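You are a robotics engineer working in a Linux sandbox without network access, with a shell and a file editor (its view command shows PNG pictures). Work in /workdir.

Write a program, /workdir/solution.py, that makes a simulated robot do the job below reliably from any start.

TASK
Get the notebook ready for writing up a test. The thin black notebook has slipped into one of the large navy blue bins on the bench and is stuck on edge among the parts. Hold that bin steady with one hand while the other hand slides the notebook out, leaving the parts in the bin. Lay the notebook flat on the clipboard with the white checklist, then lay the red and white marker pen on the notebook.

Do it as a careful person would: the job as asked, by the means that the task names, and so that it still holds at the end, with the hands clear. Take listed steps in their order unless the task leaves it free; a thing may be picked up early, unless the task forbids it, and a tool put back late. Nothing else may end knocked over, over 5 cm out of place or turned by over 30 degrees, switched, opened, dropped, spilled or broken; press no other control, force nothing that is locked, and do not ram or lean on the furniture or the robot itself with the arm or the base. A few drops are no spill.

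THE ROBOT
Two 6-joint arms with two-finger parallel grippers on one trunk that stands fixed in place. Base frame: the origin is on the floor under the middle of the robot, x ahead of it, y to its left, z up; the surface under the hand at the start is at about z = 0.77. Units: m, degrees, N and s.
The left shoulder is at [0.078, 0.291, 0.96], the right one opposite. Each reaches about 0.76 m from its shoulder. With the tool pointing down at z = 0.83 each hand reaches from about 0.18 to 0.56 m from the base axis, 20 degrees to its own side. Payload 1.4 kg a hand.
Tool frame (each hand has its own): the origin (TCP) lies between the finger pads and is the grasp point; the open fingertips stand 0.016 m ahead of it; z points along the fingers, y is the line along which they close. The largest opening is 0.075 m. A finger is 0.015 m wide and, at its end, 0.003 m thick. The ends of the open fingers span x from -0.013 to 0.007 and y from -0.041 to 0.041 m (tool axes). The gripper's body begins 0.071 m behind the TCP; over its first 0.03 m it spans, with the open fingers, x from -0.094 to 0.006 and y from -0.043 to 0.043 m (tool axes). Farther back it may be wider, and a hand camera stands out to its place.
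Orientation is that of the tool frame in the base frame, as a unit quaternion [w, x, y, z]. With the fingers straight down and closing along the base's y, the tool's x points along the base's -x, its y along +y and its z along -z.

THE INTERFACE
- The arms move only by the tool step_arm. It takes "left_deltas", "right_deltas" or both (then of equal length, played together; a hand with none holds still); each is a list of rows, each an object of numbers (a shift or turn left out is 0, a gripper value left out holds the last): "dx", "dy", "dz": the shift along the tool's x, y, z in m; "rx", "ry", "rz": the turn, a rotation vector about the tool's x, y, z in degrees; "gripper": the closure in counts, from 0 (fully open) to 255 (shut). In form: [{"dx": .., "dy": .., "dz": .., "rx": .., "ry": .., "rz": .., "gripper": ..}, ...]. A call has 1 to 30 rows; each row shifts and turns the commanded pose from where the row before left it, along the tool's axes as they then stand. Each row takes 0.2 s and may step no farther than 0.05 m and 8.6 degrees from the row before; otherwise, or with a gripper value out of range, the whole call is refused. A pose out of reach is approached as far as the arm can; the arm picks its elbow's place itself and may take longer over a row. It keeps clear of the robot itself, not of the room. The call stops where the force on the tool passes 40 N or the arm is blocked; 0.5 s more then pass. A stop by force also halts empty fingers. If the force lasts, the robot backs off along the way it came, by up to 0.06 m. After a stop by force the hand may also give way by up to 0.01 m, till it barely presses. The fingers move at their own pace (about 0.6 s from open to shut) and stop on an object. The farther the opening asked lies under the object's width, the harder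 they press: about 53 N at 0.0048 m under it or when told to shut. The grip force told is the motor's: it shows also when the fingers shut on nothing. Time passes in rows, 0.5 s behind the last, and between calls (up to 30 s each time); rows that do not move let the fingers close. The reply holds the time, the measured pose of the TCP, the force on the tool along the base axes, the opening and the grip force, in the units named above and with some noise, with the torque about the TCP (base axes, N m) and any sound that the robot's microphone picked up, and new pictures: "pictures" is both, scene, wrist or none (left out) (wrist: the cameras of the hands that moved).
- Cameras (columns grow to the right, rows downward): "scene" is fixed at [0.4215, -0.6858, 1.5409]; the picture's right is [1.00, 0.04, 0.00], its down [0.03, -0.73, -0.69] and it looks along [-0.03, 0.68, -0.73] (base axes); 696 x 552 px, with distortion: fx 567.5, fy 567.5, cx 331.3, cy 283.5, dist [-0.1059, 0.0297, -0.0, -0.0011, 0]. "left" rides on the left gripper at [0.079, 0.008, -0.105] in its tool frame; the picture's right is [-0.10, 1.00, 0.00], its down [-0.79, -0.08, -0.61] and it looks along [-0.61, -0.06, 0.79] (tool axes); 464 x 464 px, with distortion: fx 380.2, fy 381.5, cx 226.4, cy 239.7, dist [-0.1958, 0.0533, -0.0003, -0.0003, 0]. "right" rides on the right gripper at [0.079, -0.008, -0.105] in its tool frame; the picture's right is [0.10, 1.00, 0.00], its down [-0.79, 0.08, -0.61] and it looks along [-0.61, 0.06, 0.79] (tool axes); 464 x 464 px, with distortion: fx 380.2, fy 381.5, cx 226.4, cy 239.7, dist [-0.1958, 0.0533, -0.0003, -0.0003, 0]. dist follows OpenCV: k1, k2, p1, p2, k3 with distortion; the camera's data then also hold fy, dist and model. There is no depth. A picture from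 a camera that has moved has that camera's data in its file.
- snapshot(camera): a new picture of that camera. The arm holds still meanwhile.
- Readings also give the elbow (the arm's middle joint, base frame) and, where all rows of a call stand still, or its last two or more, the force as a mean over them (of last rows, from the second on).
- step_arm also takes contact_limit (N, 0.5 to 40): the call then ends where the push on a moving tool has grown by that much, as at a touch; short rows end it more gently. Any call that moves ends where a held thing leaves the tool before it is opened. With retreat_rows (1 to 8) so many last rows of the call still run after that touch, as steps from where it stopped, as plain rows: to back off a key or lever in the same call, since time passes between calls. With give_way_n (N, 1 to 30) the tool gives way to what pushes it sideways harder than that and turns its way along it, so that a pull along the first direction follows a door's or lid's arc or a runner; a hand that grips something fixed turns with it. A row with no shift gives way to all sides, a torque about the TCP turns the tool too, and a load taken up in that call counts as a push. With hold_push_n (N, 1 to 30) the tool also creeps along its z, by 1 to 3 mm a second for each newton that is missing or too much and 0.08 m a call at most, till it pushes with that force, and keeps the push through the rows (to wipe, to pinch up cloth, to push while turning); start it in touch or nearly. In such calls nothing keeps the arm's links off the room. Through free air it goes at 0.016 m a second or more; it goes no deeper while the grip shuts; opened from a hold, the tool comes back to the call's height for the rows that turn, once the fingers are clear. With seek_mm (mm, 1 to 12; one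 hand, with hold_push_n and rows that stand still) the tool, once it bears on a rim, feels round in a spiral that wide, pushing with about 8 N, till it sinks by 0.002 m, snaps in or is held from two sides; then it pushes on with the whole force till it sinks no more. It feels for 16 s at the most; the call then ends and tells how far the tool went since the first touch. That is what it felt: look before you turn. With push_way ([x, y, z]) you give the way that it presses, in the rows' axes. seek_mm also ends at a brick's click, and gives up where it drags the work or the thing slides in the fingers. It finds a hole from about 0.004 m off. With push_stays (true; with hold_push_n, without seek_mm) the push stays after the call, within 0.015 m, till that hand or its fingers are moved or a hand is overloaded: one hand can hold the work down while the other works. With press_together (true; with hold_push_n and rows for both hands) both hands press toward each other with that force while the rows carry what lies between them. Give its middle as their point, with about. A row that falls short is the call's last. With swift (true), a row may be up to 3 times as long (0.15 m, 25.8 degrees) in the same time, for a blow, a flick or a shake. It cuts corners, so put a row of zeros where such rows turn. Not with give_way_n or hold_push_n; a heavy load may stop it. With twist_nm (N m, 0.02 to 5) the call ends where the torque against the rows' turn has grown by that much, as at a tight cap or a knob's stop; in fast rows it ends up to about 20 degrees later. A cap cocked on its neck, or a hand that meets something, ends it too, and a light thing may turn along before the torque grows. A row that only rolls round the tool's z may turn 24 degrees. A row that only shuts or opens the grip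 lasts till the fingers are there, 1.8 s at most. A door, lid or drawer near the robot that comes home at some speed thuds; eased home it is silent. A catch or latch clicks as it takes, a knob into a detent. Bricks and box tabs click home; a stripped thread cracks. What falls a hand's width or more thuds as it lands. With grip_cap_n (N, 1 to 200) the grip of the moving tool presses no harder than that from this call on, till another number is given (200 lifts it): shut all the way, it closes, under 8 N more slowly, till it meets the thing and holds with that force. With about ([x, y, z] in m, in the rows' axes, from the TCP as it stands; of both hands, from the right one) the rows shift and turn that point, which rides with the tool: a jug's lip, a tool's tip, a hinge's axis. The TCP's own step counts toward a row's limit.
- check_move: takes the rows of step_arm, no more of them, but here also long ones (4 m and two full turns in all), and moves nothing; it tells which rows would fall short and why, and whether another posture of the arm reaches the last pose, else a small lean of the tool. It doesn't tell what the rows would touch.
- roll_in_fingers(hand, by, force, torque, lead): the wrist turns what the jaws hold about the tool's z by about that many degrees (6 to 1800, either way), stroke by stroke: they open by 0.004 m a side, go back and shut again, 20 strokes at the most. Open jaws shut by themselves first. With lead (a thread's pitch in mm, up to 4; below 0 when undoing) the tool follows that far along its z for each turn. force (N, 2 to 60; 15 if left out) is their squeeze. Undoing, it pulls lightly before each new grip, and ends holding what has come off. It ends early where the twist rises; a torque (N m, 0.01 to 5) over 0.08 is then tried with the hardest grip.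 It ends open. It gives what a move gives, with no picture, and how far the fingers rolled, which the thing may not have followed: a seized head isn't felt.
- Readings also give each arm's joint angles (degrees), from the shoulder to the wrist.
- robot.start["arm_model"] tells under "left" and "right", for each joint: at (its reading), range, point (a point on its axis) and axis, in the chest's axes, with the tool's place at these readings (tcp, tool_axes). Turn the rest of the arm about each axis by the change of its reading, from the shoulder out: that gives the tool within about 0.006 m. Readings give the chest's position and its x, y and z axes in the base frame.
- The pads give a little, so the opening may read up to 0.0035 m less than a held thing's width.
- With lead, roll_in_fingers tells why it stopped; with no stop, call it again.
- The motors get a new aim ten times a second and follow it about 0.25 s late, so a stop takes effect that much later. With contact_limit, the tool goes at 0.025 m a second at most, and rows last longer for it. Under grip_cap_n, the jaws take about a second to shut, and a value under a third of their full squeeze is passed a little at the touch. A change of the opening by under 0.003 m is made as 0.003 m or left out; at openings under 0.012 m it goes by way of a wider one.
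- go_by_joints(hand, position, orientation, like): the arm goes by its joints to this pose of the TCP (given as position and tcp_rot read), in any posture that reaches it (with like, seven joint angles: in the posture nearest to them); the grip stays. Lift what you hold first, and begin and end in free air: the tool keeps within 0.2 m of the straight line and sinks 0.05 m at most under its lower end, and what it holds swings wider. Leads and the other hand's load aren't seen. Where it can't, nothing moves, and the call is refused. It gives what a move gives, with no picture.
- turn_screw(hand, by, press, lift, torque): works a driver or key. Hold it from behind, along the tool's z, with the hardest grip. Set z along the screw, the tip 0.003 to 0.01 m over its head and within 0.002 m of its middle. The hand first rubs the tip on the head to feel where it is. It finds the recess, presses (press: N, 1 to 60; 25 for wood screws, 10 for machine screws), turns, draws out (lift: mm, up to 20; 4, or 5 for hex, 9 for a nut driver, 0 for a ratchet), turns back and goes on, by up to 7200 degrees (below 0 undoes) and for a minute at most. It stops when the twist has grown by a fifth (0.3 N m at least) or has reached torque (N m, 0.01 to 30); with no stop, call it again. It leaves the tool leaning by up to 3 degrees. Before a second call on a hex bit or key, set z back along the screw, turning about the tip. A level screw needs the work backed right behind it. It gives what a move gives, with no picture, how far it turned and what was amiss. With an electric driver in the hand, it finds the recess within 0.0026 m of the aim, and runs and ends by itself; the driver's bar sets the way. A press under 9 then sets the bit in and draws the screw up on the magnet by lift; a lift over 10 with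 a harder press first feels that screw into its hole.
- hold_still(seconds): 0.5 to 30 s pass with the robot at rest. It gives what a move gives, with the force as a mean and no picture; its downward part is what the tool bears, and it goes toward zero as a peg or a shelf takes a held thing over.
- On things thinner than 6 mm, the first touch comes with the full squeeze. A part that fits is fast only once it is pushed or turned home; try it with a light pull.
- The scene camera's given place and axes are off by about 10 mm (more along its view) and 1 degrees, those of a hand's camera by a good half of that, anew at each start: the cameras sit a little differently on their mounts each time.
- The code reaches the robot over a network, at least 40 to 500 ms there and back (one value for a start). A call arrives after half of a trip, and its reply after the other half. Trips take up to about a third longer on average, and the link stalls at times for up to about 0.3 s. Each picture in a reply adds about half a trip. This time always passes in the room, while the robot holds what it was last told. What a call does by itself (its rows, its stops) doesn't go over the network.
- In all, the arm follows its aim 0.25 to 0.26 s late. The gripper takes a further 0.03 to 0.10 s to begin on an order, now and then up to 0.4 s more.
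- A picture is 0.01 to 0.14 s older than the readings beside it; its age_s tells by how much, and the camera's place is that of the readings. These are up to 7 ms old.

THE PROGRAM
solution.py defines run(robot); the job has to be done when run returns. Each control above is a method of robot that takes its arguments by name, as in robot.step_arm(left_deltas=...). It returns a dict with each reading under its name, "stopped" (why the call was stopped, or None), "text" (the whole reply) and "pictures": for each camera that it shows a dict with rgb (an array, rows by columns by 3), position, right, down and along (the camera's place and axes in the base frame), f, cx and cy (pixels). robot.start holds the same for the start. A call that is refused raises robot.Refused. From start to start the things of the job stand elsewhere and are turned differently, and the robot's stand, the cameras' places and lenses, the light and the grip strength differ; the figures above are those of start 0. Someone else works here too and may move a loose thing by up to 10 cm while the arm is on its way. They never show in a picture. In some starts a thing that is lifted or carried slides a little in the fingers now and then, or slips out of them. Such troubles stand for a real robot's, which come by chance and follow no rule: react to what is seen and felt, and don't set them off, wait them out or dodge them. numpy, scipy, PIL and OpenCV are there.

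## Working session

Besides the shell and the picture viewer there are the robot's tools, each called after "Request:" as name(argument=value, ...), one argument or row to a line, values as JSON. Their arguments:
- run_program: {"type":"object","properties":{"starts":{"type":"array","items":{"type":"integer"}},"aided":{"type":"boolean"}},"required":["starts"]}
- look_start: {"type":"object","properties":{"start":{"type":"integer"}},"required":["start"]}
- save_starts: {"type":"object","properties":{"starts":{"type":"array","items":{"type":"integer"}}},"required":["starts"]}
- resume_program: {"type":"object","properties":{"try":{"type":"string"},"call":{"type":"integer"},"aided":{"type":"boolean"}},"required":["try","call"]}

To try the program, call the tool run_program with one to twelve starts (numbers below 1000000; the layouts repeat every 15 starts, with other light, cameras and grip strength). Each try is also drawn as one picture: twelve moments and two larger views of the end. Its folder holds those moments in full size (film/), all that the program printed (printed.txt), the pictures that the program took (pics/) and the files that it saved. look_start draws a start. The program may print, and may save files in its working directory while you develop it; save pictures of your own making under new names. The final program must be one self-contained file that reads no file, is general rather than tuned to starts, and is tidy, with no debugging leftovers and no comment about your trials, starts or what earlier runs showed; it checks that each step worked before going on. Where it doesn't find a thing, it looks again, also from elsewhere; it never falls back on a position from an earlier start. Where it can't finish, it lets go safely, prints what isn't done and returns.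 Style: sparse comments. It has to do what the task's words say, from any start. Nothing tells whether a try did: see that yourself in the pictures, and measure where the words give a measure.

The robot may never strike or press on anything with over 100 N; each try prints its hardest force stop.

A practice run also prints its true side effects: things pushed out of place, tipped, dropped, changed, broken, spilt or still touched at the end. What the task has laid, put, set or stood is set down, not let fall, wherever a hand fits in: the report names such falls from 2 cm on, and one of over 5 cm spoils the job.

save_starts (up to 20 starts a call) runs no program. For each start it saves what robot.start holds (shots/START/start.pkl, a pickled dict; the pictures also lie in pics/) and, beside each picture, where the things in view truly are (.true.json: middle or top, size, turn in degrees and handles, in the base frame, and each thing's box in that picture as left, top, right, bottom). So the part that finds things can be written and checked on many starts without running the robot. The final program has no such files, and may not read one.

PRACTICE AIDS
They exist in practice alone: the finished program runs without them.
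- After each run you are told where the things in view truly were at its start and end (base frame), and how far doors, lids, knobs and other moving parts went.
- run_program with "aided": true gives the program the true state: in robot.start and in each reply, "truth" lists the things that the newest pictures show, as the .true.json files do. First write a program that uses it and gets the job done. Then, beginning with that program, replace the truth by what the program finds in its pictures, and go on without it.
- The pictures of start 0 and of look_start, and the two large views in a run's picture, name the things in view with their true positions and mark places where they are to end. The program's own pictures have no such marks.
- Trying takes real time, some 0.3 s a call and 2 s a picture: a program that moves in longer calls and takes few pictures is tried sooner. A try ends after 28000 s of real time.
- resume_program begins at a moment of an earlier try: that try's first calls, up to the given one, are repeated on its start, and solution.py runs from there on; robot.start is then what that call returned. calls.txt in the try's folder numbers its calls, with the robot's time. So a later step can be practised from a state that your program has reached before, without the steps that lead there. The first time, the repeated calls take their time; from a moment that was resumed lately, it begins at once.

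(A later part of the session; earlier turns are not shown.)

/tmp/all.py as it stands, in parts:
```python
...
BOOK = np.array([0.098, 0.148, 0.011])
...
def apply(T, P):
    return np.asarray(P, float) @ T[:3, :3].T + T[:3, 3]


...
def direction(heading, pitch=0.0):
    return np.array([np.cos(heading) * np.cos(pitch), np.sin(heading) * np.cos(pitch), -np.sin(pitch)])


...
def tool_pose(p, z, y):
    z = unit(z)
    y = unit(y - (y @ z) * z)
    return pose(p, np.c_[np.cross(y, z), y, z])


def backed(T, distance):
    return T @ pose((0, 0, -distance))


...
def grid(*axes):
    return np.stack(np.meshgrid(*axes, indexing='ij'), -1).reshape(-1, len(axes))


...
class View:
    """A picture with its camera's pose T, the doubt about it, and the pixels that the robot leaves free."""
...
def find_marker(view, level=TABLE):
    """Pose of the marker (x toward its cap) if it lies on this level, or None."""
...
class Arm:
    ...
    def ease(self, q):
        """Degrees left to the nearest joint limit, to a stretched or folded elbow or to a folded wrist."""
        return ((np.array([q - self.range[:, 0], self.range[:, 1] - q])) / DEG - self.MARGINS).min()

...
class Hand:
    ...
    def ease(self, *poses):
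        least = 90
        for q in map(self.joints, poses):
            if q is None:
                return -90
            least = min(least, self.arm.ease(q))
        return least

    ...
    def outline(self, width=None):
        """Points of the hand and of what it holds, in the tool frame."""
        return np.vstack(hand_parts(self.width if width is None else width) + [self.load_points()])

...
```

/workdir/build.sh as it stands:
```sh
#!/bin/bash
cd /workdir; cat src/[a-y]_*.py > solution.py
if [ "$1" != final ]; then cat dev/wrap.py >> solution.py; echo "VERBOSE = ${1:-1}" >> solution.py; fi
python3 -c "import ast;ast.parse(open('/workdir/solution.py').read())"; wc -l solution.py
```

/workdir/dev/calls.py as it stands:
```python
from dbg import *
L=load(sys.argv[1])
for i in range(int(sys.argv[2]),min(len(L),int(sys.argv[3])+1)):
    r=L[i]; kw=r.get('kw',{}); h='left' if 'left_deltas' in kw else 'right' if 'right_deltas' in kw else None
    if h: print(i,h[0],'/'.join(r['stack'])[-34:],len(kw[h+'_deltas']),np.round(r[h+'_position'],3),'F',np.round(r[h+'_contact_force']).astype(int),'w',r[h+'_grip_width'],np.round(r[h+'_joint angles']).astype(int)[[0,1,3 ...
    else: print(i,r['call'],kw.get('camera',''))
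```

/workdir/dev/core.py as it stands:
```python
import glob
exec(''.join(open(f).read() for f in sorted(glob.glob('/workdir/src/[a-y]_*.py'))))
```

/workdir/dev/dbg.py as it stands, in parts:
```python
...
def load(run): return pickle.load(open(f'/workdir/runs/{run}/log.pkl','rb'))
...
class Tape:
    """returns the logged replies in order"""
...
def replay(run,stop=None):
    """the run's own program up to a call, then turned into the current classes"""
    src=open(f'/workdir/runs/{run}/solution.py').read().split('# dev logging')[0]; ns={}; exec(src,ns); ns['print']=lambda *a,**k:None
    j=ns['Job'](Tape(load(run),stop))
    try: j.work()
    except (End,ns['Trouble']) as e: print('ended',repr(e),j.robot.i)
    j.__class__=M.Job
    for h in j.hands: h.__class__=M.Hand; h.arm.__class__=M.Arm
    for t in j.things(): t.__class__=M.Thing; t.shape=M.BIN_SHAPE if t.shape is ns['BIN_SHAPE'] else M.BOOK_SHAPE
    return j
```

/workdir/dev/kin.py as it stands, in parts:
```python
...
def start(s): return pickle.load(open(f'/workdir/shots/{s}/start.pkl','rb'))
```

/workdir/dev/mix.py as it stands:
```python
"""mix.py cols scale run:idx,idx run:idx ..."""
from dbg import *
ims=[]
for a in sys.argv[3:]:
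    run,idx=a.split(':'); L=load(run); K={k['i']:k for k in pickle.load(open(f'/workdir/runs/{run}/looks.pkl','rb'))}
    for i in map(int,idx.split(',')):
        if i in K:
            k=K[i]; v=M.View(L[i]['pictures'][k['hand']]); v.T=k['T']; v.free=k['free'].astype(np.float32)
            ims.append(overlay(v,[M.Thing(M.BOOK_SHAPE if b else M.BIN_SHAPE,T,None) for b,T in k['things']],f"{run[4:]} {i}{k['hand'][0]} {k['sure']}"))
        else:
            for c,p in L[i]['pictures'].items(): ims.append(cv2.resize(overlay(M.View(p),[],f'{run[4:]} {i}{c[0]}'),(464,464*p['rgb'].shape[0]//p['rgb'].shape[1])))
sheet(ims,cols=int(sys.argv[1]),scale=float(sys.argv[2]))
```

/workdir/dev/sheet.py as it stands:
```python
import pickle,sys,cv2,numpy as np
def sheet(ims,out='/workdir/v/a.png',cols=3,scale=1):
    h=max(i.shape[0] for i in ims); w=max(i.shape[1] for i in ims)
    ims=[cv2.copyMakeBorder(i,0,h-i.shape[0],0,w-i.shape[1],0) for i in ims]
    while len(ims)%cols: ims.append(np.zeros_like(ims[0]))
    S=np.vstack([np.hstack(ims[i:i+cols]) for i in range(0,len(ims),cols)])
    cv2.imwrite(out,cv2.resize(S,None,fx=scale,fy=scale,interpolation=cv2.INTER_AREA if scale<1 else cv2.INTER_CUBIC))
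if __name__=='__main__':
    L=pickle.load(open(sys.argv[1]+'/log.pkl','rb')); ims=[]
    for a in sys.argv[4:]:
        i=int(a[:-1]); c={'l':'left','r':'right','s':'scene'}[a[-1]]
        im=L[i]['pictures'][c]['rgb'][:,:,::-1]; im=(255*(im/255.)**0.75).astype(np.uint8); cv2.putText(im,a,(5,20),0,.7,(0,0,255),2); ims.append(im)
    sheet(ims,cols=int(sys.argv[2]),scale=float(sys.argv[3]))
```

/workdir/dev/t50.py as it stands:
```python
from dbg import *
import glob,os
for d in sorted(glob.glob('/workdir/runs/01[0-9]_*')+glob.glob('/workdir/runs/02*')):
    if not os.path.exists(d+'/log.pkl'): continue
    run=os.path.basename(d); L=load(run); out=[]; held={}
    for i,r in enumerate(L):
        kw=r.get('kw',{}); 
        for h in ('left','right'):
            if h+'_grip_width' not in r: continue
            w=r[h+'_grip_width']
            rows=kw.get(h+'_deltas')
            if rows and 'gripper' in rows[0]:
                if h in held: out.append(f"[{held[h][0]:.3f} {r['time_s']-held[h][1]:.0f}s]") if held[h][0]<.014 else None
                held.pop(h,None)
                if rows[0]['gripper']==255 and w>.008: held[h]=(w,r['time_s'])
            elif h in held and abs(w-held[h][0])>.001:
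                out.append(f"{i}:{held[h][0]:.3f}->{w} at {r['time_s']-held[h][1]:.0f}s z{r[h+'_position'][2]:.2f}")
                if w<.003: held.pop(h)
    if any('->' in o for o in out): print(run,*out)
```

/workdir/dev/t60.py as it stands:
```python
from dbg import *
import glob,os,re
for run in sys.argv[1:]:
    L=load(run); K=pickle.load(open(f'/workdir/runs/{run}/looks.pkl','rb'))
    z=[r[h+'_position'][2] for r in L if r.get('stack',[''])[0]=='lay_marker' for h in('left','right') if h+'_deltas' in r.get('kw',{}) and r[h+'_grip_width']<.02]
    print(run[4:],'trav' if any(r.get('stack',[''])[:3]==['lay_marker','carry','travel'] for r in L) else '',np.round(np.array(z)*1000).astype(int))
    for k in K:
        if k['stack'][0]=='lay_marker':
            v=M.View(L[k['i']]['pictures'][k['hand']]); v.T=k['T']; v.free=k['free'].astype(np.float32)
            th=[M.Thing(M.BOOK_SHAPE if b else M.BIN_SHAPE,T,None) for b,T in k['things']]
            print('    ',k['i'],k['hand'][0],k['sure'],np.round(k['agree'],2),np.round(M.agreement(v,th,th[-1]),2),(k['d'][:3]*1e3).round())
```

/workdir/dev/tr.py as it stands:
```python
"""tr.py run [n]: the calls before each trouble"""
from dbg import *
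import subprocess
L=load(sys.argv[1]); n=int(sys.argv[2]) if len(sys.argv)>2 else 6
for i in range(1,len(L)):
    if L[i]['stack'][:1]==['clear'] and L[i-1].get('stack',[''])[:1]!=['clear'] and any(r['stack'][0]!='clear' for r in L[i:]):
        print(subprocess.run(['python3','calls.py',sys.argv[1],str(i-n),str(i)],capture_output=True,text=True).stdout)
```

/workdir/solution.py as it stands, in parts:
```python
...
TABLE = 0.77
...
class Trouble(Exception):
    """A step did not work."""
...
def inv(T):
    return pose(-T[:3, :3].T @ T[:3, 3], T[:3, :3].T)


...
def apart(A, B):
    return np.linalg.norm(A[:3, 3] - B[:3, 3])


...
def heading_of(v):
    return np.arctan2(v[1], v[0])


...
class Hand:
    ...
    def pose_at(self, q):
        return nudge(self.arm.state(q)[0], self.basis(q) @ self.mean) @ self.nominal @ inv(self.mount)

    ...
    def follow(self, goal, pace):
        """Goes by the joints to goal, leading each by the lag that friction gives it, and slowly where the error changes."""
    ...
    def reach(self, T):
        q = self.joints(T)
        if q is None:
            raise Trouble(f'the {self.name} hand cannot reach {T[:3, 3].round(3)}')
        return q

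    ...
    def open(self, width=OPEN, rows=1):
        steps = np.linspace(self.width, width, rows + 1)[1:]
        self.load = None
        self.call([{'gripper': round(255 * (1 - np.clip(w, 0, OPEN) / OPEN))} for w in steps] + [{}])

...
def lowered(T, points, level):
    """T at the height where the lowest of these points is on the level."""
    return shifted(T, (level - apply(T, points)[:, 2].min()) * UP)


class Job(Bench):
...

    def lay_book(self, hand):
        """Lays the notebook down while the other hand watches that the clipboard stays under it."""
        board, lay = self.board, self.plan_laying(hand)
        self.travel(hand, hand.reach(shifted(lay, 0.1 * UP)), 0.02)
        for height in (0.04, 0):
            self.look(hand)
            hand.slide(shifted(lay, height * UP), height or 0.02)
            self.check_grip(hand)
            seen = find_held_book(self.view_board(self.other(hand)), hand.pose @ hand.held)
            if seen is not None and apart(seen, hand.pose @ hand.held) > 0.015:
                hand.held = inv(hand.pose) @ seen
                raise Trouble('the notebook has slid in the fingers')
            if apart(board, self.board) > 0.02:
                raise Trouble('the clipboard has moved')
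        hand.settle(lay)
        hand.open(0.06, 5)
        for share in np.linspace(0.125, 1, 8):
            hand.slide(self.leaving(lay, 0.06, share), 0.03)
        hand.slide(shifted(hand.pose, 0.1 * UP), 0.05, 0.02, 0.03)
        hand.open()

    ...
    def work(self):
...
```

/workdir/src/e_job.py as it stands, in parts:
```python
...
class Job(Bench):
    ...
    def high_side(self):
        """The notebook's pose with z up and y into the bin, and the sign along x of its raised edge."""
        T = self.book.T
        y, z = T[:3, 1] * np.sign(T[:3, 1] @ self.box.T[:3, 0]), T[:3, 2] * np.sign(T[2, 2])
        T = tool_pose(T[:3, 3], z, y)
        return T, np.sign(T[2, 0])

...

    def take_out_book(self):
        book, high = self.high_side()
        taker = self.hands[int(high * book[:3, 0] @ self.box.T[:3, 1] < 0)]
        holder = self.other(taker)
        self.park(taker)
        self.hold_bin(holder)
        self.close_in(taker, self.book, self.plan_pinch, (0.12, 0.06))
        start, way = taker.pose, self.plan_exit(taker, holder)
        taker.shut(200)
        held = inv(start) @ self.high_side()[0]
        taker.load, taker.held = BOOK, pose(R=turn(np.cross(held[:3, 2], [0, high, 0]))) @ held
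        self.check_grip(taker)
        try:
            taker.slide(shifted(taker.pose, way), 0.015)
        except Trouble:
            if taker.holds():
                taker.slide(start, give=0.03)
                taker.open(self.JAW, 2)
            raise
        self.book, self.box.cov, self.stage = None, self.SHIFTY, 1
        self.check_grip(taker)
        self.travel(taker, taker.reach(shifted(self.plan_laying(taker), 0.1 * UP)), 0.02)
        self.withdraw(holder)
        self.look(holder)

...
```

```bash
cd /workdir/dev; python3 t60.py 023_start3 023_start59 023_start64 023_start82 023_start86 023_start89; python3 t50.py | tail -4; python3 calls.py 023_start59 148 156
```

```text
start3  [836 837 837 844 848 847 843 848 841 839 839 841 833 818]
     151 l True [ 0.84 69.  ] [ 0.81 57.  ] [ 4.  3. -3.]
start59  [831 832 831 831 829 829 829 818 808 808 808 808 808]
     191 r True [ 0.97 95.  ] [ 0.94 49.  ] [-1.  0. -1.]
start64  [837 832 831 833 834 839 837 836 833 832 835 825 812 813 819 815]
     171 l True [ 0.83 76.  ] [ 0.75 53.  ] [ 3. -1. -5.]
start82  [834 835 835 835 836 825 813]
     155 l True [ 0.91 56.  ] [ 0.9 52. ] [ 1.  5. -1.]
start86  [836 837 838 836 834 834 836 823 813]
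     185 r True [  0.97 103.  ] [ 0.94 50.  ] [-1. -5. -0.]
start89  [833 832 832 831 830 830 829 817 806]
     140 r True [  0.97 115.  ] [ 0.94 48.  ] [1. 1. 1.]
022_start82 [0.013 55s] 145:0.016->0.0 at 6s z0.87
022_start86 [0.013 62s] 191:0.015->0.0 at 14s z0.83
022_start89 [0.013 62s] 133:0.016->0.0 at 1s z0.81 163:0.016->0.0 at 6s z0.91
023_start59 [0.013 102s] 151:0.016->0.0 at 4s z0.83
148 r take_marker/settle/follow 1 [0.454 0.051 0.789] F [-7 -6  0] w 0.0498 [ 42  64  50  53 100  36] 
149 r take_marker/shut 3 [0.455 0.051 0.791] F [-5 -4  1] w 0.0158 [ 42  64  49  53 100  36] 
150 r take_marker/slide/follow 2 [0.448 0.049 0.803] F [ 5  4 -3] w 0.0158 [ 42  62  51  54 100  36] 
151 r take_marker/slide/follow 2 [0.442 0.051 0.83 ] F [0 0 0] w 0.0 [ 43  58  52  56 100  37] stopped in row 2 (right hand): the held thing left the tool; the commanded pose is now the measured one
152 l clear/withdraw/open 2 [0.248 0.405 1.008] F [ 1  0 -1] w 0.0749 [-29 -17 112  69  90   0] stopped in row 1 (right hand): the held thing left the tool; the commanded pose is now the measured one
153 r clear/withdraw/open 3 [0.443 0.05  0.83 ] F [1 0 0] w 0.034 [ 43  58  52  56 100  37] 
154 r clear/withdraw/slide/follow 3 [0.436 0.049 0.851] F [ 5  5 -1] w 0.034 [ 43  55  52  59 100  38] 
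155 r clear/withdraw/slide/follow 3 [0.426 0.05  0.873] F [ 0  0 -1] w 0.034 [ 44  52  53  61 101  39] 
156 r clear/withdraw/slide/follow 3 [0.42  0.046 0.893] F [-1 -1 -2] w 0.034 [ 44  51  50  66 101  39] 
```

```bash
cd /workdir/dev; cat > t61.py <<'E'
from dbg import *
for run in sys.argv[1:]:
    src=open(f'/workdir/runs/{run}/solution.py').read().split('# dev logging')[0]
    src=src.replace("            if seen is not None and apart(seen, hand.pose @ hand.held) > 0.015:","            REC.append((self.robot.i, hand.held, None if seen is None else inv(hand.pose) @ seen))\n            if seen is not None and apart(seen, hand.pose @ hand.held) > 0.015:")
    ns={'REC':[]}; exec(src,ns); ns['print']=lambda *a,**k:None
    L=load(run); stop=max(i for i,r in enumerate(L) if r.get('stack',[''])[0]=='lay_book')
    j=ns['Job'](Tape(L,stop))
    try: j.work()
    except End: pass
    ws=[(i,r['right_grip_width']) for i,r in enumerate(L) if 'right_grip_width' in r and .008<r['right_grip_width']<.02 and i<stop]
    print(run,'w',ws[0],[w for a,w in zip(ws,ws[1:]) if abs(a[1]-w[1])>.0005])
    for i,a,b in ns['REC']:
        if b is None: print('  ',i,None); continue
        print('  ',i,'tcp in book',(M.inv(a)[:2,3]*1e3).round(),'->',(M.inv(b)[:2,3]*1e3).round(),'turn',round(M.heading_of((M.inv(a)@b)[:,0])/M.DEG,1))
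E
(python3 t61.py 023_start59 023_start86 021_start75 > /tmp/o1 &  python3 t61.py 023_start64 023_start89 022_start86 > /tmp/o2; wait); cat /tmp/o1 /tmp/o2
```

```text
023_start59 w (67, 0.0125) []
   94 tcp in book [ 35. -54.] -> [ 38. -60.] turn 11.2
   102 tcp in book [ 35. -54.] -> [ 40. -60.] turn 10.5
   115 tcp in book [ 40. -60.] -> [ 42. -57.] turn -0.8
   122 tcp in book [ 40. -60.] -> [ 41. -58.] turn 0.3
023_start86 w (65, 0.0125) []
   92 tcp in book [ 34. -54.] -> [ 39. -66.] turn 5.1
   99 tcp in book [ 34. -54.] -> [ 40. -67.] turn 6.1
   112 tcp in book [ 40. -67.] -> [ 42. -67.] turn -0.9
   120 tcp in book [ 40. -67.] -> [ 42. -67.] turn -1.6
021_start75 w (69, 0.0126) []
   97 tcp in book [ 35. -54.] -> [ 46. -72.] turn 16.7
   110 tcp in book [ 46. -72.] -> [ 50. -68.] turn -2.4
   117 tcp in book [ 46. -72.] -> [ 47. -73.] turn 1.2
023_start64 w (63, 0.0126) []
   92 tcp in book [ 35. -54.] -> [ 35. -56.] turn -0.3
   100 tcp in book [ 35. -54.] -> [ 40. -60.] turn -0.2
023_start89 w (65, 0.0126) []
   92 tcp in book [ 35. -54.] -> [ 39. -56.] turn 1.8
   99 tcp in book [ 35. -54.] -> [ 39. -56.] turn 2.7
022_start86 w (68, 0.0125) []
   95 tcp in book [ 34. -54.] -> [ 34. -59.] turn 2.1
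   102 tcp in book [ 34. -54.] -> [ 35. -59.] turn 2.6
```

```bash
cd /workdir/dev; cat > t62.py <<'E'
from dbg import *
import itertools
run=sys.argv[1]
L=load(run); stop=[i for i,r in enumerate(L) if r.get('stack',[''])[:2]==['take_out_book','shut']][0]
j=replay(run,stop-1)
book,high=j.high_side(); hand=j.hands[1]
B=M.inv(j.box.T)
print('book in bin',(B@book).round(3),high)
print('corners',M.apply(B@book,M.grid([-.049,.049],[-.074,.074],[0])).round(3))
print('tool',(B@hand.pose).round(3))
theirs=M.cKDTree(M.apply(j.hands[0].pose,j.hands[0].outline()))
for a,b in ((.014,.02),(.018,.028),(.02,.035),(.024,.035),(.014,.035),(.014,.045)):
    out=[]
    for angle,tilt in itertools.product(range(15,70,5),(0,3,6,9)):
        ahead=M.direction((90+high*angle)*M.DEG,-tilt*M.DEG)
        T=book@M.tool_pose((high*(M.BOOK[0]/2-a),b-M.BOOK[1]/2,0),ahead,high*M.UP)
        P=M.apply(T,hand.outline(j.JAW))
        r1,r2=j.room(P,M.PART_H-.01),theirs.query(P)[0].min()
        room=min(r1,.3*r2); ease=hand.ease(M.backed(T,.12),T)
        if ease>-8: out.append((round(5000*room+min(ease,10)+2*min(ease-3,0)-3*tilt,1),angle,tilt,round(r1*1e3,1),round(j.room(P,0)*1e3,1),round(r2*1e3),round(ease)))
    print(a,b,[tuple(map(float,o)) for o in sorted(out)[::-1][:3]])
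E
python3 t62.py 023_start89; python3 - <<'E'
import json,glob
f=sorted(glob.glob('/workdir/shots/*/pics/*scene*.true.json')+glob.glob('/workdir/shots/*/*scene*.true.json'))[0]
d=json.load(open(f)); d=d if isinstance(d,list) else d.get('things',d)
for t in d:
    if any(k in str(t.get('name')) for k in('motor','solen','bush','noteb')) and t['middle'][1]>-0.02: print({k:t[k] for k in t if k!='box'})
E
```

```text
ended End() 64
book in bin [[ 0.218  0.946  0.239 -0.036]
 [-0.75   0.006  0.662  0.008]
 [ 0.625 -0.324  0.711  0.065]
 [ 0.     0.     0.     1.   ]] 1.0
corners [[-0.117  0.044  0.059]
 [ 0.023  0.045  0.011]
 [-0.096 -0.029  0.12 ]
 [ 0.044 -0.028  0.072]]
tool [[-0.776  0.206  0.596 -0.08 ]
 [ 0.568  0.639  0.519 -0.018]
 [-0.274  0.741 -0.613  0.105]
 [ 0.     0.     0.     1.   ]]
0.014 0.02 [(29.6, 40.0, 3.0, 5.9, 5.9, 20.0, 9.0), (29.5, 35.0, 3.0, 6.3, 6.3, 19.0, 11.0), (27.5, 30.0, 3.0, 8.4, 8.4, 18.0, 11.0)]
0.018 0.028 [(20.3, 30.0, 3.0, 5.3, 6.8, 15.0, 7.0), (16.7, 30.0, 6.0, 5.4, 5.5, 16.0, 14.0), (15.2, 35.0, 3.0, 3.6, 3.6, 17.0, 6.0)]
0.02 0.035 [(5.3, 20.0, 6.0, 2.7, 4.6, 9.0, 10.0), (4.7, 25.0, 3.0, 2.1, 2.8, 8.0, 3.0), (-0.3, 30.0, 3.0, 1.0, 1.0, 14.0, 4.0)]
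0.024 0.035 [(-8.6, 15.0, 6.0, 0.7, 6.9, 4.0, 6.0), (-8.7, 20.0, 6.0, 0.2, 3.9, 8.0, 8.0), (-9.6, 25.0, 6.0, -0.3, 0.8, 10.0, 10.0)]
0.014 0.035 [(16.9, 25.0, 3.0, 4.1, 4.1, 13.0, 6.0), (13.0, 25.0, 6.0, 4.2, 4.2, 16.0, 14.0), (11.9, 30.0, 3.0, 2.9, 2.9, 18.0, 6.0)]
0.014 0.045 [(-7.3, 25.0, 6.0, 0.1, 0.1, 17.0, 11.0), (-7.4, 30.0, 6.0, 0.1, 0.1, 20.0, 10.0), (-8.2, 30.0, 3.0, 0.1, 0.1, 18.0, 2.0)]Traceback (most recent call last):
  File "<stdin>", line 5, in <module>
KeyError: 'middle'
```

```bash
cd /workdir/dev; python3 - <<'E'
from dbg import *
K=pickle.load(open('/workdir/runs/023_start89/looks.pkl','rb'))
print([(k['i'],k['hand'][0],k['stack'][0]) for k in K])
E
```

```text
[(6, 'r', 'map_bins'), (9, 'r', 'map_bins'), (12, 'r', 'map_bins'), (16, 'l', 'map_bins'), (19, 'l', 'map_bins'), (23, 'r', 'view_board'), (26, 'r', 'view_board'), (30, 'l', 'search_bins'), (33, 'l', 'search_bins'), (36, 'l', 'search_bins'), (39, 'l', 'take_out_book'), (43, 'l', 'take_out_book'), (54, 'r', 'take_out_book'), (59, 'r', 'take_out_book'), (84, 'l', 'take_out_book'), (87, 'r', 'lay_book'), (92, 'l', 'lay_book'), (94, 'r', 'lay_book'), (99, 'l', 'lay_book'), (116, 'r', 'view_board'), (121, 'r', 'take_marker'), (124, 'r', 'take_marker'), (140, 'r', 'lay_marker'), (151, 'r', 'view_board')]
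```

```bash
cd /workdir/dev; python3 mix.py 3 1.0 023_start89:30,54,59; python3 - <<'E'
import json,glob
fs=sorted(glob.glob('/workdir/shots/*/pics/*scene*.true.json')+glob.glob('/workdir/shots/*/*scene*.true.json'))
seen=set()
for f in fs:
    d=json.load(open(f)); d=d if isinstance(d,list) else d.get('things',d)
    for t in d:
        if any(k in str(t.get('name')) for k in('motor','solen','bush','noteb')):
            m=t.get('middle') or t.get('top')
            key=(t['name'],round(m[0],2),round(m[1],2))
            if m[1]>-0.02 and key not in seen: seen.add(key); print({k:t[k] for k in t if k!='box'})
E
```

```text
Traceback (most recent call last):
  File "<stdin>", line 9, in <module>
TypeError: 'NoneType' object is not subscriptable
```

View /workdir/v/a.png

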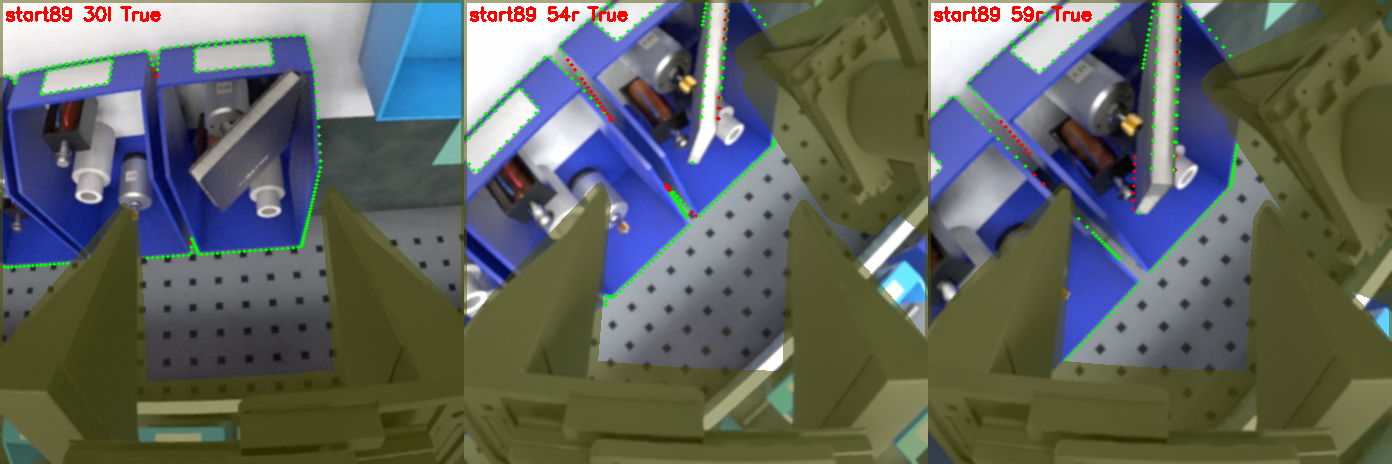

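```bash
cd /workdir; ./build.sh 0; cat >> solution.py <<'E'

_carry, _DROPPED = Job.carry, []
def _dcarry(self, hand, T):
    if not _DROPPED:
        seed = int(abs(float(self.robot.start['pictures']['scene']['rgb'].sum()))) % 1000
        y = 0.05 + 0.11 * seed / 1000
        goal = hand.reach(T)
        for q in np.linspace(hand.q, goal, 25)[1:]:
            hand.follow(hand.reach(lowered(hand.pose_at(q), hand.outline(), TABLE + 0.04)), 0.012)
            at = (inv(self.board) @ hand.pose @ hand.held)[:3, 3]
            if at[1] < y:
                _DROPPED.append(1); print('test drop at', at)
                hand.open(0.03)
                raise Trouble('test drop')
    return _carry(self, hand, T)
Job.carry = _dcarry
E
```

```text
1494 solution.py
```

Request:
run_program(
  starts=[0,2,5,7,9,11,13,14],
)

```text
start 0: the program ran to its end; ended at 384 s after 214 calls; force stops 0; side effects: none; picture: runs/024_start0/film.png
truly, at the start (base frame, m): large navy bin middle [0.714, 0.065, 0.82], turned -116.0 degrees; notebook middle [0.687, 0.088, 0.836], turned -98.0 degrees; clipboard middle [0.355, -0.168, 0.779], turned -26.0 degrees; marker pen middle [0.458, 0.092, 0.779], turned 16.0 degrees; small motor middle [0.502, -0.233, 0.811], turned -116.0 degrees; nylon bush middle [0.56, -0.111, 0.811], turned -116.0 degrees; small solenoid middle [0.433, -0.377, 0.811], turned -116.0 degrees; small solenoid middle [0.552, -0.255, 0.811], turned -116.0 degrees; large navy bin middle [0.552, -0.273, 0.82], turned -116.0 degrees; small motor middle [0.6, -0.155, 0.811], turned -116.0 degrees; small solenoid middle [0.595, -0.038, 0.811], turned -116.0 degrees; nylon bush middle [0.489, -0.387, 0.811], turned -116.0 degrees; large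 navy bin middle [0.606, -0.161, 0.82], turned -116.0 degrees; small motor middle [0.654, 0.084, 0.811], turned -116.0 degrees; large navy bin middle [0.498, -0.386, 0.82], turned -116.0 degrees; wooden strip middle [0.23, -0.48, 0.775], turned -116.0 degrees
truly, at the end (base frame, m): large navy bin middle [0.714, 0.065, 0.82], turned -116.0 degrees; notebook middle [0.357, -0.174, 0.78], turned -67.0 degrees; clipboard middle [0.356, -0.168, 0.779], turned -26.0 degrees; marker pen middle [0.34, -0.183, 0.795], turned -157.0 degrees; wooden strip middle [0.23, -0.48, 0.775], turned -116.0 degrees; small solenoid middle [0.433, -0.377, 0.811], turned -116.0 degrees; nylon bush middle [0.489, -0.387, 0.811], turned -116.0 degrees; large navy bin middle [0.498, -0.386, 0.82], turned -116.0 degrees; small motor middle [0.537, -0.415, 0.811], turned -116.0 degrees; small motor middle [0.502, -0.233, 0.811], turned -116.0 degrees; small solenoid middle [0.552, -0.255, 0.811], turned -116.0 degrees; large navy bin middle [0.552, -0.273, 0.82], turned -116.0 degrees; nylon bush middle [0.598, -0.287, 0.811], turned -116.0 degrees
truly, parts that move: top workshop drawer slides from 0 (shut) to 400 (open) mm: 0 at the start, 0 to 0 on the way, 0 at the end
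test drop at [0.0028 0.1087 0.0521]
Trouble: test drop
Trouble: the right hand is held up
Done.
calls 215 time 383.7

start 2: the program ran to its end; ended at 422 s after 225 calls; force stops 0; side effects: none; picture: runs/024_start2/film.png
truly, at the start (base frame, m): large navy bin middle [0.714, 0.065, 0.82], turned -116.0 degrees; notebook middle [0.687, 0.088, 0.836], turned -98.0 degrees; clipboard middle [0.355, -0.168, 0.779], turned -26.0 degrees; marker pen middle [0.463, 0.13, 0.779], turned -36.0 degrees; small motor middle [0.502, -0.233, 0.811], turned -116.0 degrees; nylon bush middle [0.56, -0.111, 0.811], turned -116.0 degrees; small solenoid middle [0.433, -0.377, 0.811], turned -116.0 degrees; small solenoid middle [0.552, -0.255, 0.811], turned -116.0 degrees; small solenoid middle [0.595, -0.038, 0.811], turned -116.0 degrees; small motor middle [0.6, -0.155, 0.811], turned -116.0 degrees; large navy bin middle [0.552, -0.273, 0.82], turned -116.0 degrees; nylon bush middle [0.489, -0.387, 0.811], turned -116.0 degrees; small motor middle [0.654, 0.084, 0.811], turned -116.0 degrees; large navy bin middle [0.606, -0.161, 0.82], turned -116.0 degrees; large navy bin middle [0.498, -0.386, 0.82], turned -116.0 degrees; wooden strip middle [0.23, -0.48, 0.775], turned -116.0 degrees
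truly, at the end (base frame, m): large navy bin middle [0.715, 0.064, 0.82], turned -115.0 degrees; notebook middle [0.359, -0.163, 0.78], turned -59.0 degrees; clipboard middle [0.355, -0.168, 0.779], turned -26.0 degrees; marker pen middle [0.342, -0.177, 0.795], turned -149.0 degrees; wooden strip middle [0.23, -0.48, 0.775], turned -116.0 degrees; small solenoid middle [0.433, -0.377, 0.811], turned -116.0 degrees; nylon bush middle [0.489, -0.387, 0.811], turned -116.0 degrees; large navy bin middle [0.498, -0.386, 0.82], turned -116.0 degrees; small motor middle [0.537, -0.415, 0.811], turned -116.0 degrees; small motor middle [0.502, -0.233, 0.811], turned -116.0 degrees; small solenoid middle [0.552, -0.255, 0.811], turned -116.0 degrees; large navy bin middle [0.552, -0.273, 0.82], turned -116.0 degrees; small sky blue bin middle [0.634, -0.496, 1.074], turned -116.0 degrees; nylon bush middle [0.598, -0.287, 0.811], turned -116.0 degrees
truly, parts that move: top workshop drawer slides from 0 (shut) to 400 (open) mm: 0 at the start, 0 to 0 on the way, 0 at the end
test drop at [0.0125 0.1128 0.0472]
Trouble: test drop
Trouble: the right hand is held up
Done.
calls 226 time 422.1

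start 5: the program ran to its end; ended at 494 s after 272 calls; force stops 0; side effects: none; picture: runs/024_start5/film.png
truly, at the start (base frame, m): large navy bin middle [0.714, 0.065, 0.82], turned -116.0 degrees; notebook middle [0.687, 0.088, 0.836], turned -98.0 degrees; clipboard middle [0.355, -0.168, 0.779], turned -26.0 degrees; marker pen middle [0.508, 0.286, 0.779], turned 112.0 degrees; small motor middle [0.502, -0.233, 0.811], turned -116.0 degrees; nylon bush middle [0.56, -0.111, 0.811], turned -116.0 degrees; small solenoid middle [0.433, -0.377, 0.811], turned -116.0 degrees; small solenoid middle [0.552, -0.255, 0.811], turned -116.0 degrees; small solenoid middle [0.595, -0.038, 0.811], turned -116.0 degrees; small motor middle [0.6, -0.155, 0.811], turned -116.0 degrees; large navy bin middle [0.552, -0.273, 0.82], turned -116.0 degrees; small motor middle [0.654, 0.084, 0.811], turned -116.0 degrees; large navy bin middle [0.606, -0.161, 0.82], turned -116.0 degrees; nylon bush middle [0.489, -0.387, 0.811], turned -116.0 degrees; nylon bush middle [0.645, -0.062, 0.811], turned -116.0 degrees
truly, at the end (base frame, m): large navy bin middle [0.715, 0.065, 0.82], turned -116.0 degrees; notebook middle [0.352, -0.174, 0.78], turned -59.0 degrees; clipboard middle [0.355, -0.168, 0.779], turned -26.0 degrees; marker pen middle [0.337, -0.186, 0.795], turned -148.0 degrees; wooden strip middle [0.23, -0.48, 0.775], turned -116.0 degrees; small solenoid middle [0.433, -0.377, 0.811], turned -116.0 degrees; nylon bush middle [0.489, -0.387, 0.811], turned -116.0 degrees; large navy bin middle [0.498, -0.386, 0.82], turned -116.0 degrees; small motor middle [0.537, -0.415, 0.811], turned -116.0 degrees; small motor middle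 [0.502, -0.233, 0.811], turned -116.0 degrees; small solenoid middle [0.552, -0.255, 0.811], turned -116.0 degrees; large navy bin middle [0.552, -0.273, 0.82], turned -116.0 degrees; small sky blue bin middle [0.634, -0.496, 1.074], turned -116.0 degrees; nylon bush middle [0.598, -0.287, 0.811], turned -116.0 degrees
truly, parts that move: top workshop drawer slides from 0 (shut) to 400 (open) mm: 0 at the start, 0 to 0 on the way, 0 at the end
Trouble: the marker was not found
Trouble: the marker was not found
test drop at [0.0081 0.0779 0.0532]
Trouble: test drop
Done.
calls 273 time 493.5

start 7: the program ran to its end; ended at 434 s after 257 calls; force stops 0; side effects: none; picture: runs/024_start7/film.png
truly, at the start (base frame, m): large navy bin middle [0.714, 0.065, 0.82], turned -116.0 degrees; notebook middle [0.687, 0.088, 0.836], turned -98.0 degrees; clipboard middle [0.355, -0.168, 0.779], turned -26.0 degrees; marker pen middle [0.463, 0.183, 0.779], turned -108.0 degrees; small solenoid middle [0.433, -0.377, 0.811], turned -116.0 degrees; small motor middle [0.502, -0.232, 0.811], turned -116.0 degrees; nylon bush middle [0.489, -0.387, 0.811], turned -116.0 degrees; large navy bin middle [0.499, -0.386, 0.82], turned -116.0 degrees; small solenoid middle [0.552, -0.255, 0.811], turned -116.0 degrees; large navy bin middle [0.553, -0.273, 0.82], turned -116.0 degrees; small motor middle [0.537, -0.415, 0.811], turned -116.0 degrees; nylon bush middle [0.598, -0.287, 0.811], turned -116.0 degrees; nylon bush middle [0.56, -0.111, 0.811], turned -116.0 degrees; small motor middle [0.6, -0.155, 0.811], turned -116.0 degrees; large navy bin middle [0.606, -0.16, 0.82], turned -116.0 degrees; wooden strip middle [0.23, -0.48, 0.775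], turned -115.0 degrees
truly, at the end (base frame, m): large navy bin middle [0.714, 0.065, 0.82], turned -115.0 degrees; notebook middle [0.364, -0.161, 0.78], turned -61.0 degrees; clipboard middle [0.355, -0.168, 0.779], turned -25.0 degrees; marker pen middle [0.353, -0.173, 0.796], turned -152.0 degrees; wooden strip middle [0.23, -0.48, 0.775], turned -115.0 degrees; small solenoid middle [0.433, -0.377, 0.811], turned -116.0 degrees; nylon bush middle [0.489, -0.387, 0.811], turned -116.0 degrees; large navy bin middle [0.499, -0.386, 0.82], turned -116.0 degrees; small motor middle [0.537, -0.415, 0.811], turned -116.0 degrees; small motor middle [0.502, -0.232, 0.811], turned -116.0 degrees; small solenoid middle [0.552, -0.255, 0.811], turned -116.0 degrees; large navy bin middle [0.553, -0.273, 0.82], turned -116.0 degrees; small sky blue bin middle [0.634, -0.496, 1.074], turned -116.0 degrees; nylon bush middle [0.598, -0.287, 0.811], turned -116.0 degrees
truly, parts that move: top workshop drawer slides from 0 (shut) to 400 (open) mm: 0 at the start, 0 to 0 on the way, 0 at the end
Trouble: the notebook has slid in the fingers
test drop at [0.0177 0.1351 0.0469]
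Trouble: test drop
Trouble: the right hand is held up
Done.
calls 258 time 434.4

start 9: the program ran to its end; ended at 362 s after 209 calls; force stops 0; side effects: none; picture: runs/024_start9/film.png
truly, at the start (base frame, m): large navy bin middle [0.714, 0.065, 0.82], turned -116.0 degrees; notebook middle [0.687, 0.088, 0.836], turned -98.0 degrees; clipboard middle [0.355, -0.168, 0.779], turned -26.0 degrees; marker pen middle [0.512, 0.152, 0.779], turned -74.0 degrees; small motor middle [0.502, -0.233, 0.811], turned -116.0 degrees; nylon bush middle [0.56, -0.111, 0.811], turned -116.0 degrees; small solenoid middle [0.595, -0.038, 0.811], turned -116.0 degrees; small solenoid middle [0.552, -0.255, 0.811], turned -116.0 degrees; small motor middle [0.6, -0.155, 0.811], turned -116.0 degrees; small solenoid middle [0.433, -0.377, 0.811], turned -116.0 degrees; large navy bin middle [0.552, -0.273, 0.82], turned -116.0 degrees; large navy bin middle [0.606, -0.161, 0.82], turned -116.0 degrees; nylon bush middle [0.645, -0.062, 0.811], turned -116.0 degrees; nylon bush middle [0.489, -0.387, 0.811], turned -116.0 degrees; nylon bush middle [0.598, -0.287, 0.811], turned -116.0 degrees; small solenoid middle [0.645, -0.189, 0.811], turned -116.0 degrees
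truly, at the end (base frame, m): large navy bin middle [0.715, 0.065, 0.82], turned -115.0 degrees; notebook middle [0.362, -0.167, 0.78], turned -65.0 degrees; clipboard middle [0.357, -0.168, 0.779], turned -26.0 degrees; marker pen middle [0.35, -0.176, 0.795], turned -155.0 degrees; wooden strip middle [0.23, -0.48, 0.775], turned -116.0 degrees; small solenoid middle [0.433, -0.377, 0.811], turned -116.0 degrees; nylon bush middle [0.489, -0.387, 0.811], turned -116.0 degrees; large navy bin middle [0.498, -0.386, 0.82], turned -116.0 degrees; small motor middle [0.537, -0.415, 0.811], turned -116.0 degrees; small motor middle [0.502, -0.233, 0.811], turned -116.0 degrees; small solenoid middle [0.552, -0.255, 0.811], turned -116.0 degrees; large navy bin middle [0.552, -0.273, 0.82], turned -116.0 degrees; small sky blue bin middle [0.634, -0.496, 1.074], turned -116.0 degrees; nylon bush middle [0.598, -0.287, 0.811], turned -116.0 degrees
truly, parts that move: top workshop drawer slides from 0 (shut) to 400 (open) mm: 0 at the start, 0 to 0 on the way, 0 at the end
test drop at [0.0296 0.097  0.0454]
Trouble: test drop
Trouble: the right hand is held up
Done.
calls 210 time 362.2

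start 11: the program ran to its end; ended at 421 s after 229 calls; force stops 0; side effects: none; picture: runs/024_start11/film.png
truly, at the start (base frame, m): large navy bin middle [0.714, 0.065, 0.82], turned -116.0 degrees; notebook middle [0.687, 0.088, 0.836], turned -98.0 degrees; clipboard middle [0.355, -0.168, 0.779], turned -26.0 degrees; marker pen middle [0.436, 0.143, 0.779], turned 89.0 degrees; small motor middle [0.502, -0.233, 0.811], turned -116.0 degrees; nylon bush middle [0.56, -0.111, 0.811], turned -116.0 degrees; small solenoid middle [0.595, -0.038, 0.811], turned -116.0 degrees; small solenoid middle [0.552, -0.255, 0.811], turned -116.0 degrees; small motor middle [0.6, -0.155, 0.811], turned -116.0 degrees; small solenoid middle [0.433, -0.377, 0.811], turned -116.0 degrees; large navy bin middle [0.552, -0.273, 0.82], turned -116.0 degrees; large navy bin middle [0.606, -0.161, 0.82], turned -116.0 degrees; nylon bush middle [0.645, -0.062, 0.811], turned -116.0 degrees; small motor middle [0.654, 0.084, 0.811], turned -116.0 degrees; nylon bush middle [0.489, -0.387, 0.811], turned -116.0 degrees
truly, at the end (base frame, m): large navy bin middle [0.716, 0.065, 0.82], turned -115.0 degrees; notebook middle [0.356, -0.174, 0.78], turned -66.0 degrees; clipboard middle [0.355, -0.168, 0.779], turned -26.0 degrees; marker pen middle [0.341, -0.183, 0.796], turned -156.0 degrees; wooden strip middle [0.23, -0.48, 0.775], turned -116.0 degrees; small solenoid middle [0.433, -0.377, 0.811], turned -116.0 degrees; nylon bush middle [0.489, -0.387, 0.811], turned -116.0 degrees; large navy bin middle [0.498, -0.386, 0.82], turned -116.0 degrees; small motor middle [0.537, -0.415, 0.811], turned -116.0 degrees; small motor middle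 [0.502, -0.233, 0.811], turned -116.0 degrees; small solenoid middle [0.552, -0.255, 0.811], turned -116.0 degrees; large navy bin middle [0.552, -0.273, 0.82], turned -116.0 degrees; small sky blue bin middle [0.634, -0.496, 1.074], turned -116.0 degrees; nylon bush middle [0.598, -0.287, 0.811], turned -116.0 degrees
truly, parts that move: top workshop drawer slides from 0 (shut) to 400 (open) mm: 0 at the start, 0 to 0 on the way, 0 at the end
test drop at [0.0055 0.0646 0.054 ]
Trouble: test drop
Done.
calls 230 time 420.5

start 13: the program ran to its end; ended at 381 s after 202 calls; force stops 0; side effects: none; picture: runs/024_start13/film.png
truly, at the start (base frame, m): large navy bin middle [0.714, 0.065, 0.82], turned -116.0 degrees; notebook middle [0.687, 0.088, 0.836], turned -98.0 degrees; clipboard middle [0.355, -0.168, 0.779], turned -26.0 degrees; marker pen middle [0.426, 0.098, 0.779], turned 28.0 degrees; small motor middle [0.502, -0.232, 0.811], turned -116.0 degrees; nylon bush middle [0.56, -0.111, 0.811], turned -116.0 degrees; small solenoid middle [0.433, -0.377, 0.811], turned -116.0 degrees; small solenoid middle [0.552, -0.255, 0.811], turned -116.0 degrees; large navy bin middle [0.553, -0.273, 0.82], turned -116.0 degrees; small motor middle [0.6, -0.155, 0.811], turned -116.0 degrees; small solenoid middle [0.595, -0.038, 0.811], turned -116.0 degrees; nylon bush middle [0.489, -0.387, 0.811], turned -116.0 degrees; large navy bin middle [0.606, -0.16, 0.82], turned -116.0 degrees; large navy bin middle [0.499, -0.386, 0.82], turned -116.0 degrees; small motor middle [0.654, 0.084, 0.811], turned -116.0 degrees; wooden strip middle [0.23, -0.48, 0.775], turned -115.0 degrees
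truly, at the end (base frame, m): large navy bin middle [0.714, 0.065, 0.82], turned -116.0 degrees; notebook middle [0.343, -0.162, 0.78], turned -76.0 degrees; clipboard middle [0.355, -0.168, 0.779], turned -25.0 degrees; marker pen middle [0.343, -0.164, 0.795], turned 14.0 degrees; wooden strip middle [0.23, -0.48, 0.775], turned -115.0 degrees; small solenoid middle [0.433, -0.377, 0.811], turned -116.0 degrees; nylon bush middle [0.489, -0.387, 0.811], turned -116.0 degrees; large navy bin middle [0.499, -0.386, 0.82], turned -116.0 degrees; small motor middle [0.537, -0.415, 0.811], turned -116.0 degrees; small motor middle [0.502, -0.232, 0.811], turned -116.0 degrees; small solenoid middle [0.552, -0.255, 0.811], turned -116.0 degrees; large navy bin middle [0.553, -0.273, 0.82], turned -116.0 degrees; small sky blue bin middle [0.634, -0.496, 1.074], turned -116.0 degrees; nylon bush middle [0.598, -0.287, 0.811], turned -116.0 degrees
truly, parts that move: top workshop drawer slides from 0 (shut) to 400 (open) mm: 0 at the start, 0 to 0 on the way, 0 at the end
test drop at [-0.0078  0.1547  0.0463]
Trouble: test drop
Done.
calls 203 time 380.8

start 14: the program ran to its end; ended at 320 s after 215 calls; force stops 0; side effects: none; picture: runs/024_start14/film.png
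truly, at the start (base frame, m): large navy bin middle [0.714, 0.065, 0.82], turned -116.0 degrees; notebook middle [0.687, 0.088, 0.836], turned -98.0 degrees; clipboard middle [0.355, -0.168, 0.779], turned -26.0 degrees; marker pen middle [0.442, 0.056, 0.779], turned -174.0 degrees; small motor middle [0.502, -0.233, 0.811], turned -116.0 degrees; nylon bush middle [0.56, -0.111, 0.811], turned -116.0 degrees; small solenoid middle [0.433, -0.377, 0.811], turned -116.0 degrees; small solenoid middle [0.552, -0.255, 0.811], turned -116.0 degrees; large navy bin middle [0.552, -0.273, 0.82], turned -116.0 degrees; small motor middle [0.6, -0.155, 0.811], turned -116.0 degrees; nylon bush middle [0.489, -0.387, 0.811], turned -116.0 degrees; small solenoid middle [0.595, -0.038, 0.811], turned -116.0 degrees; large navy bin middle [0.606, -0.161, 0.82], turned -116.0 degrees; large navy bin middle [0.498, -0.386, 0.82], turned -116.0 degrees; nylon bush middle [0.598, -0.287, 0.811], turned -116.0 degrees; small solenoid middle [0.645, -0.189, 0.811], turned -116.0 degrees
truly, at the end (base frame, m): large navy bin middle [0.714, 0.065, 0.82], turned -116.0 degrees; notebook middle [0.354, -0.178, 0.78], turned -65.0 degrees; clipboard middle [0.356, -0.172, 0.779], turned -26.0 degrees; marker pen middle [0.332, -0.191, 0.797], turned -155.0 degrees; wooden strip middle [0.23, -0.48, 0.775], turned -116.0 degrees; small solenoid middle [0.433, -0.377, 0.811], turned -116.0 degrees; nylon bush middle [0.489, -0.387, 0.811], turned -116.0 degrees; large navy bin middle [0.498, -0.386, 0.82], turned -116.0 degrees; small motor middle [0.537, -0.415, 0.811], turned -116.0 degrees; small motor middle [0.502, -0.233, 0.811], turned -116.0 degrees; small sky blue bin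 middle [0.634, -0.496, 1.074], turned -116.0 degrees; large navy bin middle [0.552, -0.273, 0.82], turned -116.0 degrees; small solenoid middle [0.552, -0.255, 0.811], turned -116.0 degrees; nylon bush middle [0.598, -0.287, 0.811], turned -116.0 degrees
truly, parts that move: top workshop drawer slides from 0 (shut) to 400 (open) mm: 0 at the start, 0 to 0 on the way, 0 at the end
test drop at [0.0154 0.1023 0.0483]
Trouble: test drop
Trouble: the right hand is held up
Done.
calls 216 time 319.9
```

```bash
cd /workdir/dev; cat > t63.py <<'E'
from dbg import *
for run in sys.argv[1:]:
    L=load(run); K=pickle.load(open(f'/workdir/runs/{run}/looks.pkl','rb'))
    print(run,'scene',[i for i,r in enumerate(L) if r.get('kw',{}).get('camera')=='scene'])
    i0=max(k['i'] for k in K if k['stack'][0]=='lay_book')
    for k in K:
        if k['stack'][0] in('take_marker','view_board') and k['i']>i0:
            v=M.View(L[k['i']]['pictures'][k['hand']]); v.T=k['T']; v.free=k['free'].astype(np.float32)
            m=M.find_marker(v)
            print('  ',k['i'],k['hand'][0],k['stack'][1],'T' if k['sure'] else 'F',None if m is None else (*map(float,m[:2,3].round(3)),round(M.heading_of(m[:,0])/M.DEG)),end=';')
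    print()
E
python3 t63.py 024_start5; python3 tr.py 024_start0 4;  python3 tr.py 024_start14 4
```

```text
024_start5 scene [3, 124, 159, 194]
   122 r peer T None;   127 l scan T None;   130 l scan T None;   134 r scan T None;   137 r scan T None;   141 l scan T None;   144 l scan T None;   148 r scan T None;   151 r scan T None;   157 r peer T None;   162 l scan T None;   165 l scan T None;   169 r scan T None;   172 r scan T None;   176 l scan T None;   179 l scan T None;   183 r scan T None;   186 r scan T None;   192 r peer T None;   197 l scan T (0.519, 0.278, 109);   200 l look F (0.512, 0.279, 110);   241 r peer T (0.401, -0.091, -119);   244 r look T (0.399, -0.078, -118);   269 r peer T (0.346, -0.187, -150);
157 l lay_marker/_dcarry/follow 3 [ 0.415 -0.058  0.849] F [ 3 -3 -1] w 0.016 [ 49  53  58  57  90 -44] 
158 l lay_marker/_dcarry/follow 3 [ 0.408 -0.07   0.845] F [0 0 1] w 0.016 [ 50  53  58  56  90 -50] 
159 l lay_marker/_dcarry/follow 3 [ 0.402 -0.081  0.843] F [-2  3 -1] w 0.016 [ 52  53  59  55  90 -55] 
160 l lay_marker/_dcarry/open 2 [ 0.402 -0.082  0.844] F [-4  6 -1] w 0.0298 [ 52  53  58  56  90 -55] 
161 r clear/withdraw/open 2 [ 0.247 -0.411  1.013] F [ 2 -1  2] w 0.075 [-31 -16 110  70  90  -1] 

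187 r take_marker/settle/follow 1 [ 0.406 -0.042  0.801] F [ 2  2 17] w 0.05 [ 39  50  73  55  86 -34] 
188 r take_marker/shut 3 [ 0.405 -0.041  0.801] F [-1  0 18] w 0.0162 [ 39  50  74  54  86 -34] 
189 r take_marker/slide/follow 2 [ 0.405 -0.041  0.802] F [-2  2 10] w 0.016 [ 39  50  73  55  86 -34] 
190 r take_marker/slide/follow 3 [ 0.402 -0.046  0.806] F [-4 -3 -2] w 0.016 [ 39  50  74  56  86 -34] 
191 l clear/withdraw/open 2 [0.25  0.41  1.012] F [1 1 2] w 0.075 [-30 -15 110  70  90   0] 

153 r lay_marker/_dcarry/follow 1 [ 0.427 -0.068  0.833] F [ 7  6 -2] w 0.0158 [32 37 89 39 94 18] 
154 r lay_marker/_dcarry/follow 1 [ 0.423 -0.076  0.832] F [5 3 0] w 0.0158 [31 36 91 38 93 16] 
155 r lay_marker/_dcarry/follow 1 [ 0.418 -0.086  0.833] F [ 6  5 -1] w 0.0158 [30 33 95 37 92 14] 
156 r lay_marker/_dcarry/open 2 [ 0.418 -0.086  0.833] F [ 4  4 -1] w 0.0299 [30 33 95 36 92 14] 
157 l clear/withdraw/open 2 [0.244 0.409 1.005] F [2 0 2] w 0.0751 [-31 -17 112  69  90  -1] 

184 r take_marker/settle/follow 2 [ 0.424 -0.083  0.803] F [-6 -3 17] w 0.0499 [28 54 66 62 88 17] 
185 r take_marker/shut 3 [ 0.423 -0.074  0.803] F [-3 -2 16] w 0.0162 [28 55 66 62 86 18] 
186 r take_marker/slide/follow 2 [ 0.424 -0.074  0.804] F [-4  0 10] w 0.0162 [29 54 66 62 86 18] 
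187 r take_marker/slide/follow 3 [ 0.423 -0.094  0.807] F [4 3 0] w 0.016 [29 54 66 64 92 17] 
188 l clear/withdraw/open 2 [0.244 0.409 1.004] F [0 0 0] w 0.0751 [-31 -17 112  69  90  -1] 
```

```bash
cd /workdir/dev; python3 mix.py 4 0.75 024_start5:124,127,162,197; cp ../v/a.png ../v/b.png; python3 - <<'E'
from dbg import *
for r in ['024_start0','024_start2','024_start7','024_start9','024_start14']:
    K=pickle.load(open(f'/workdir/runs/{r}/looks.pkl','rb'))
    print(r+':'+str([k['i'] for k in K if k['stack'][:2]==['take_marker','look']][1]),end=' ')
E
```

```text
024_start0:174 024_start2:189 024_start7:203 024_start9:172 024_start14:174 
```

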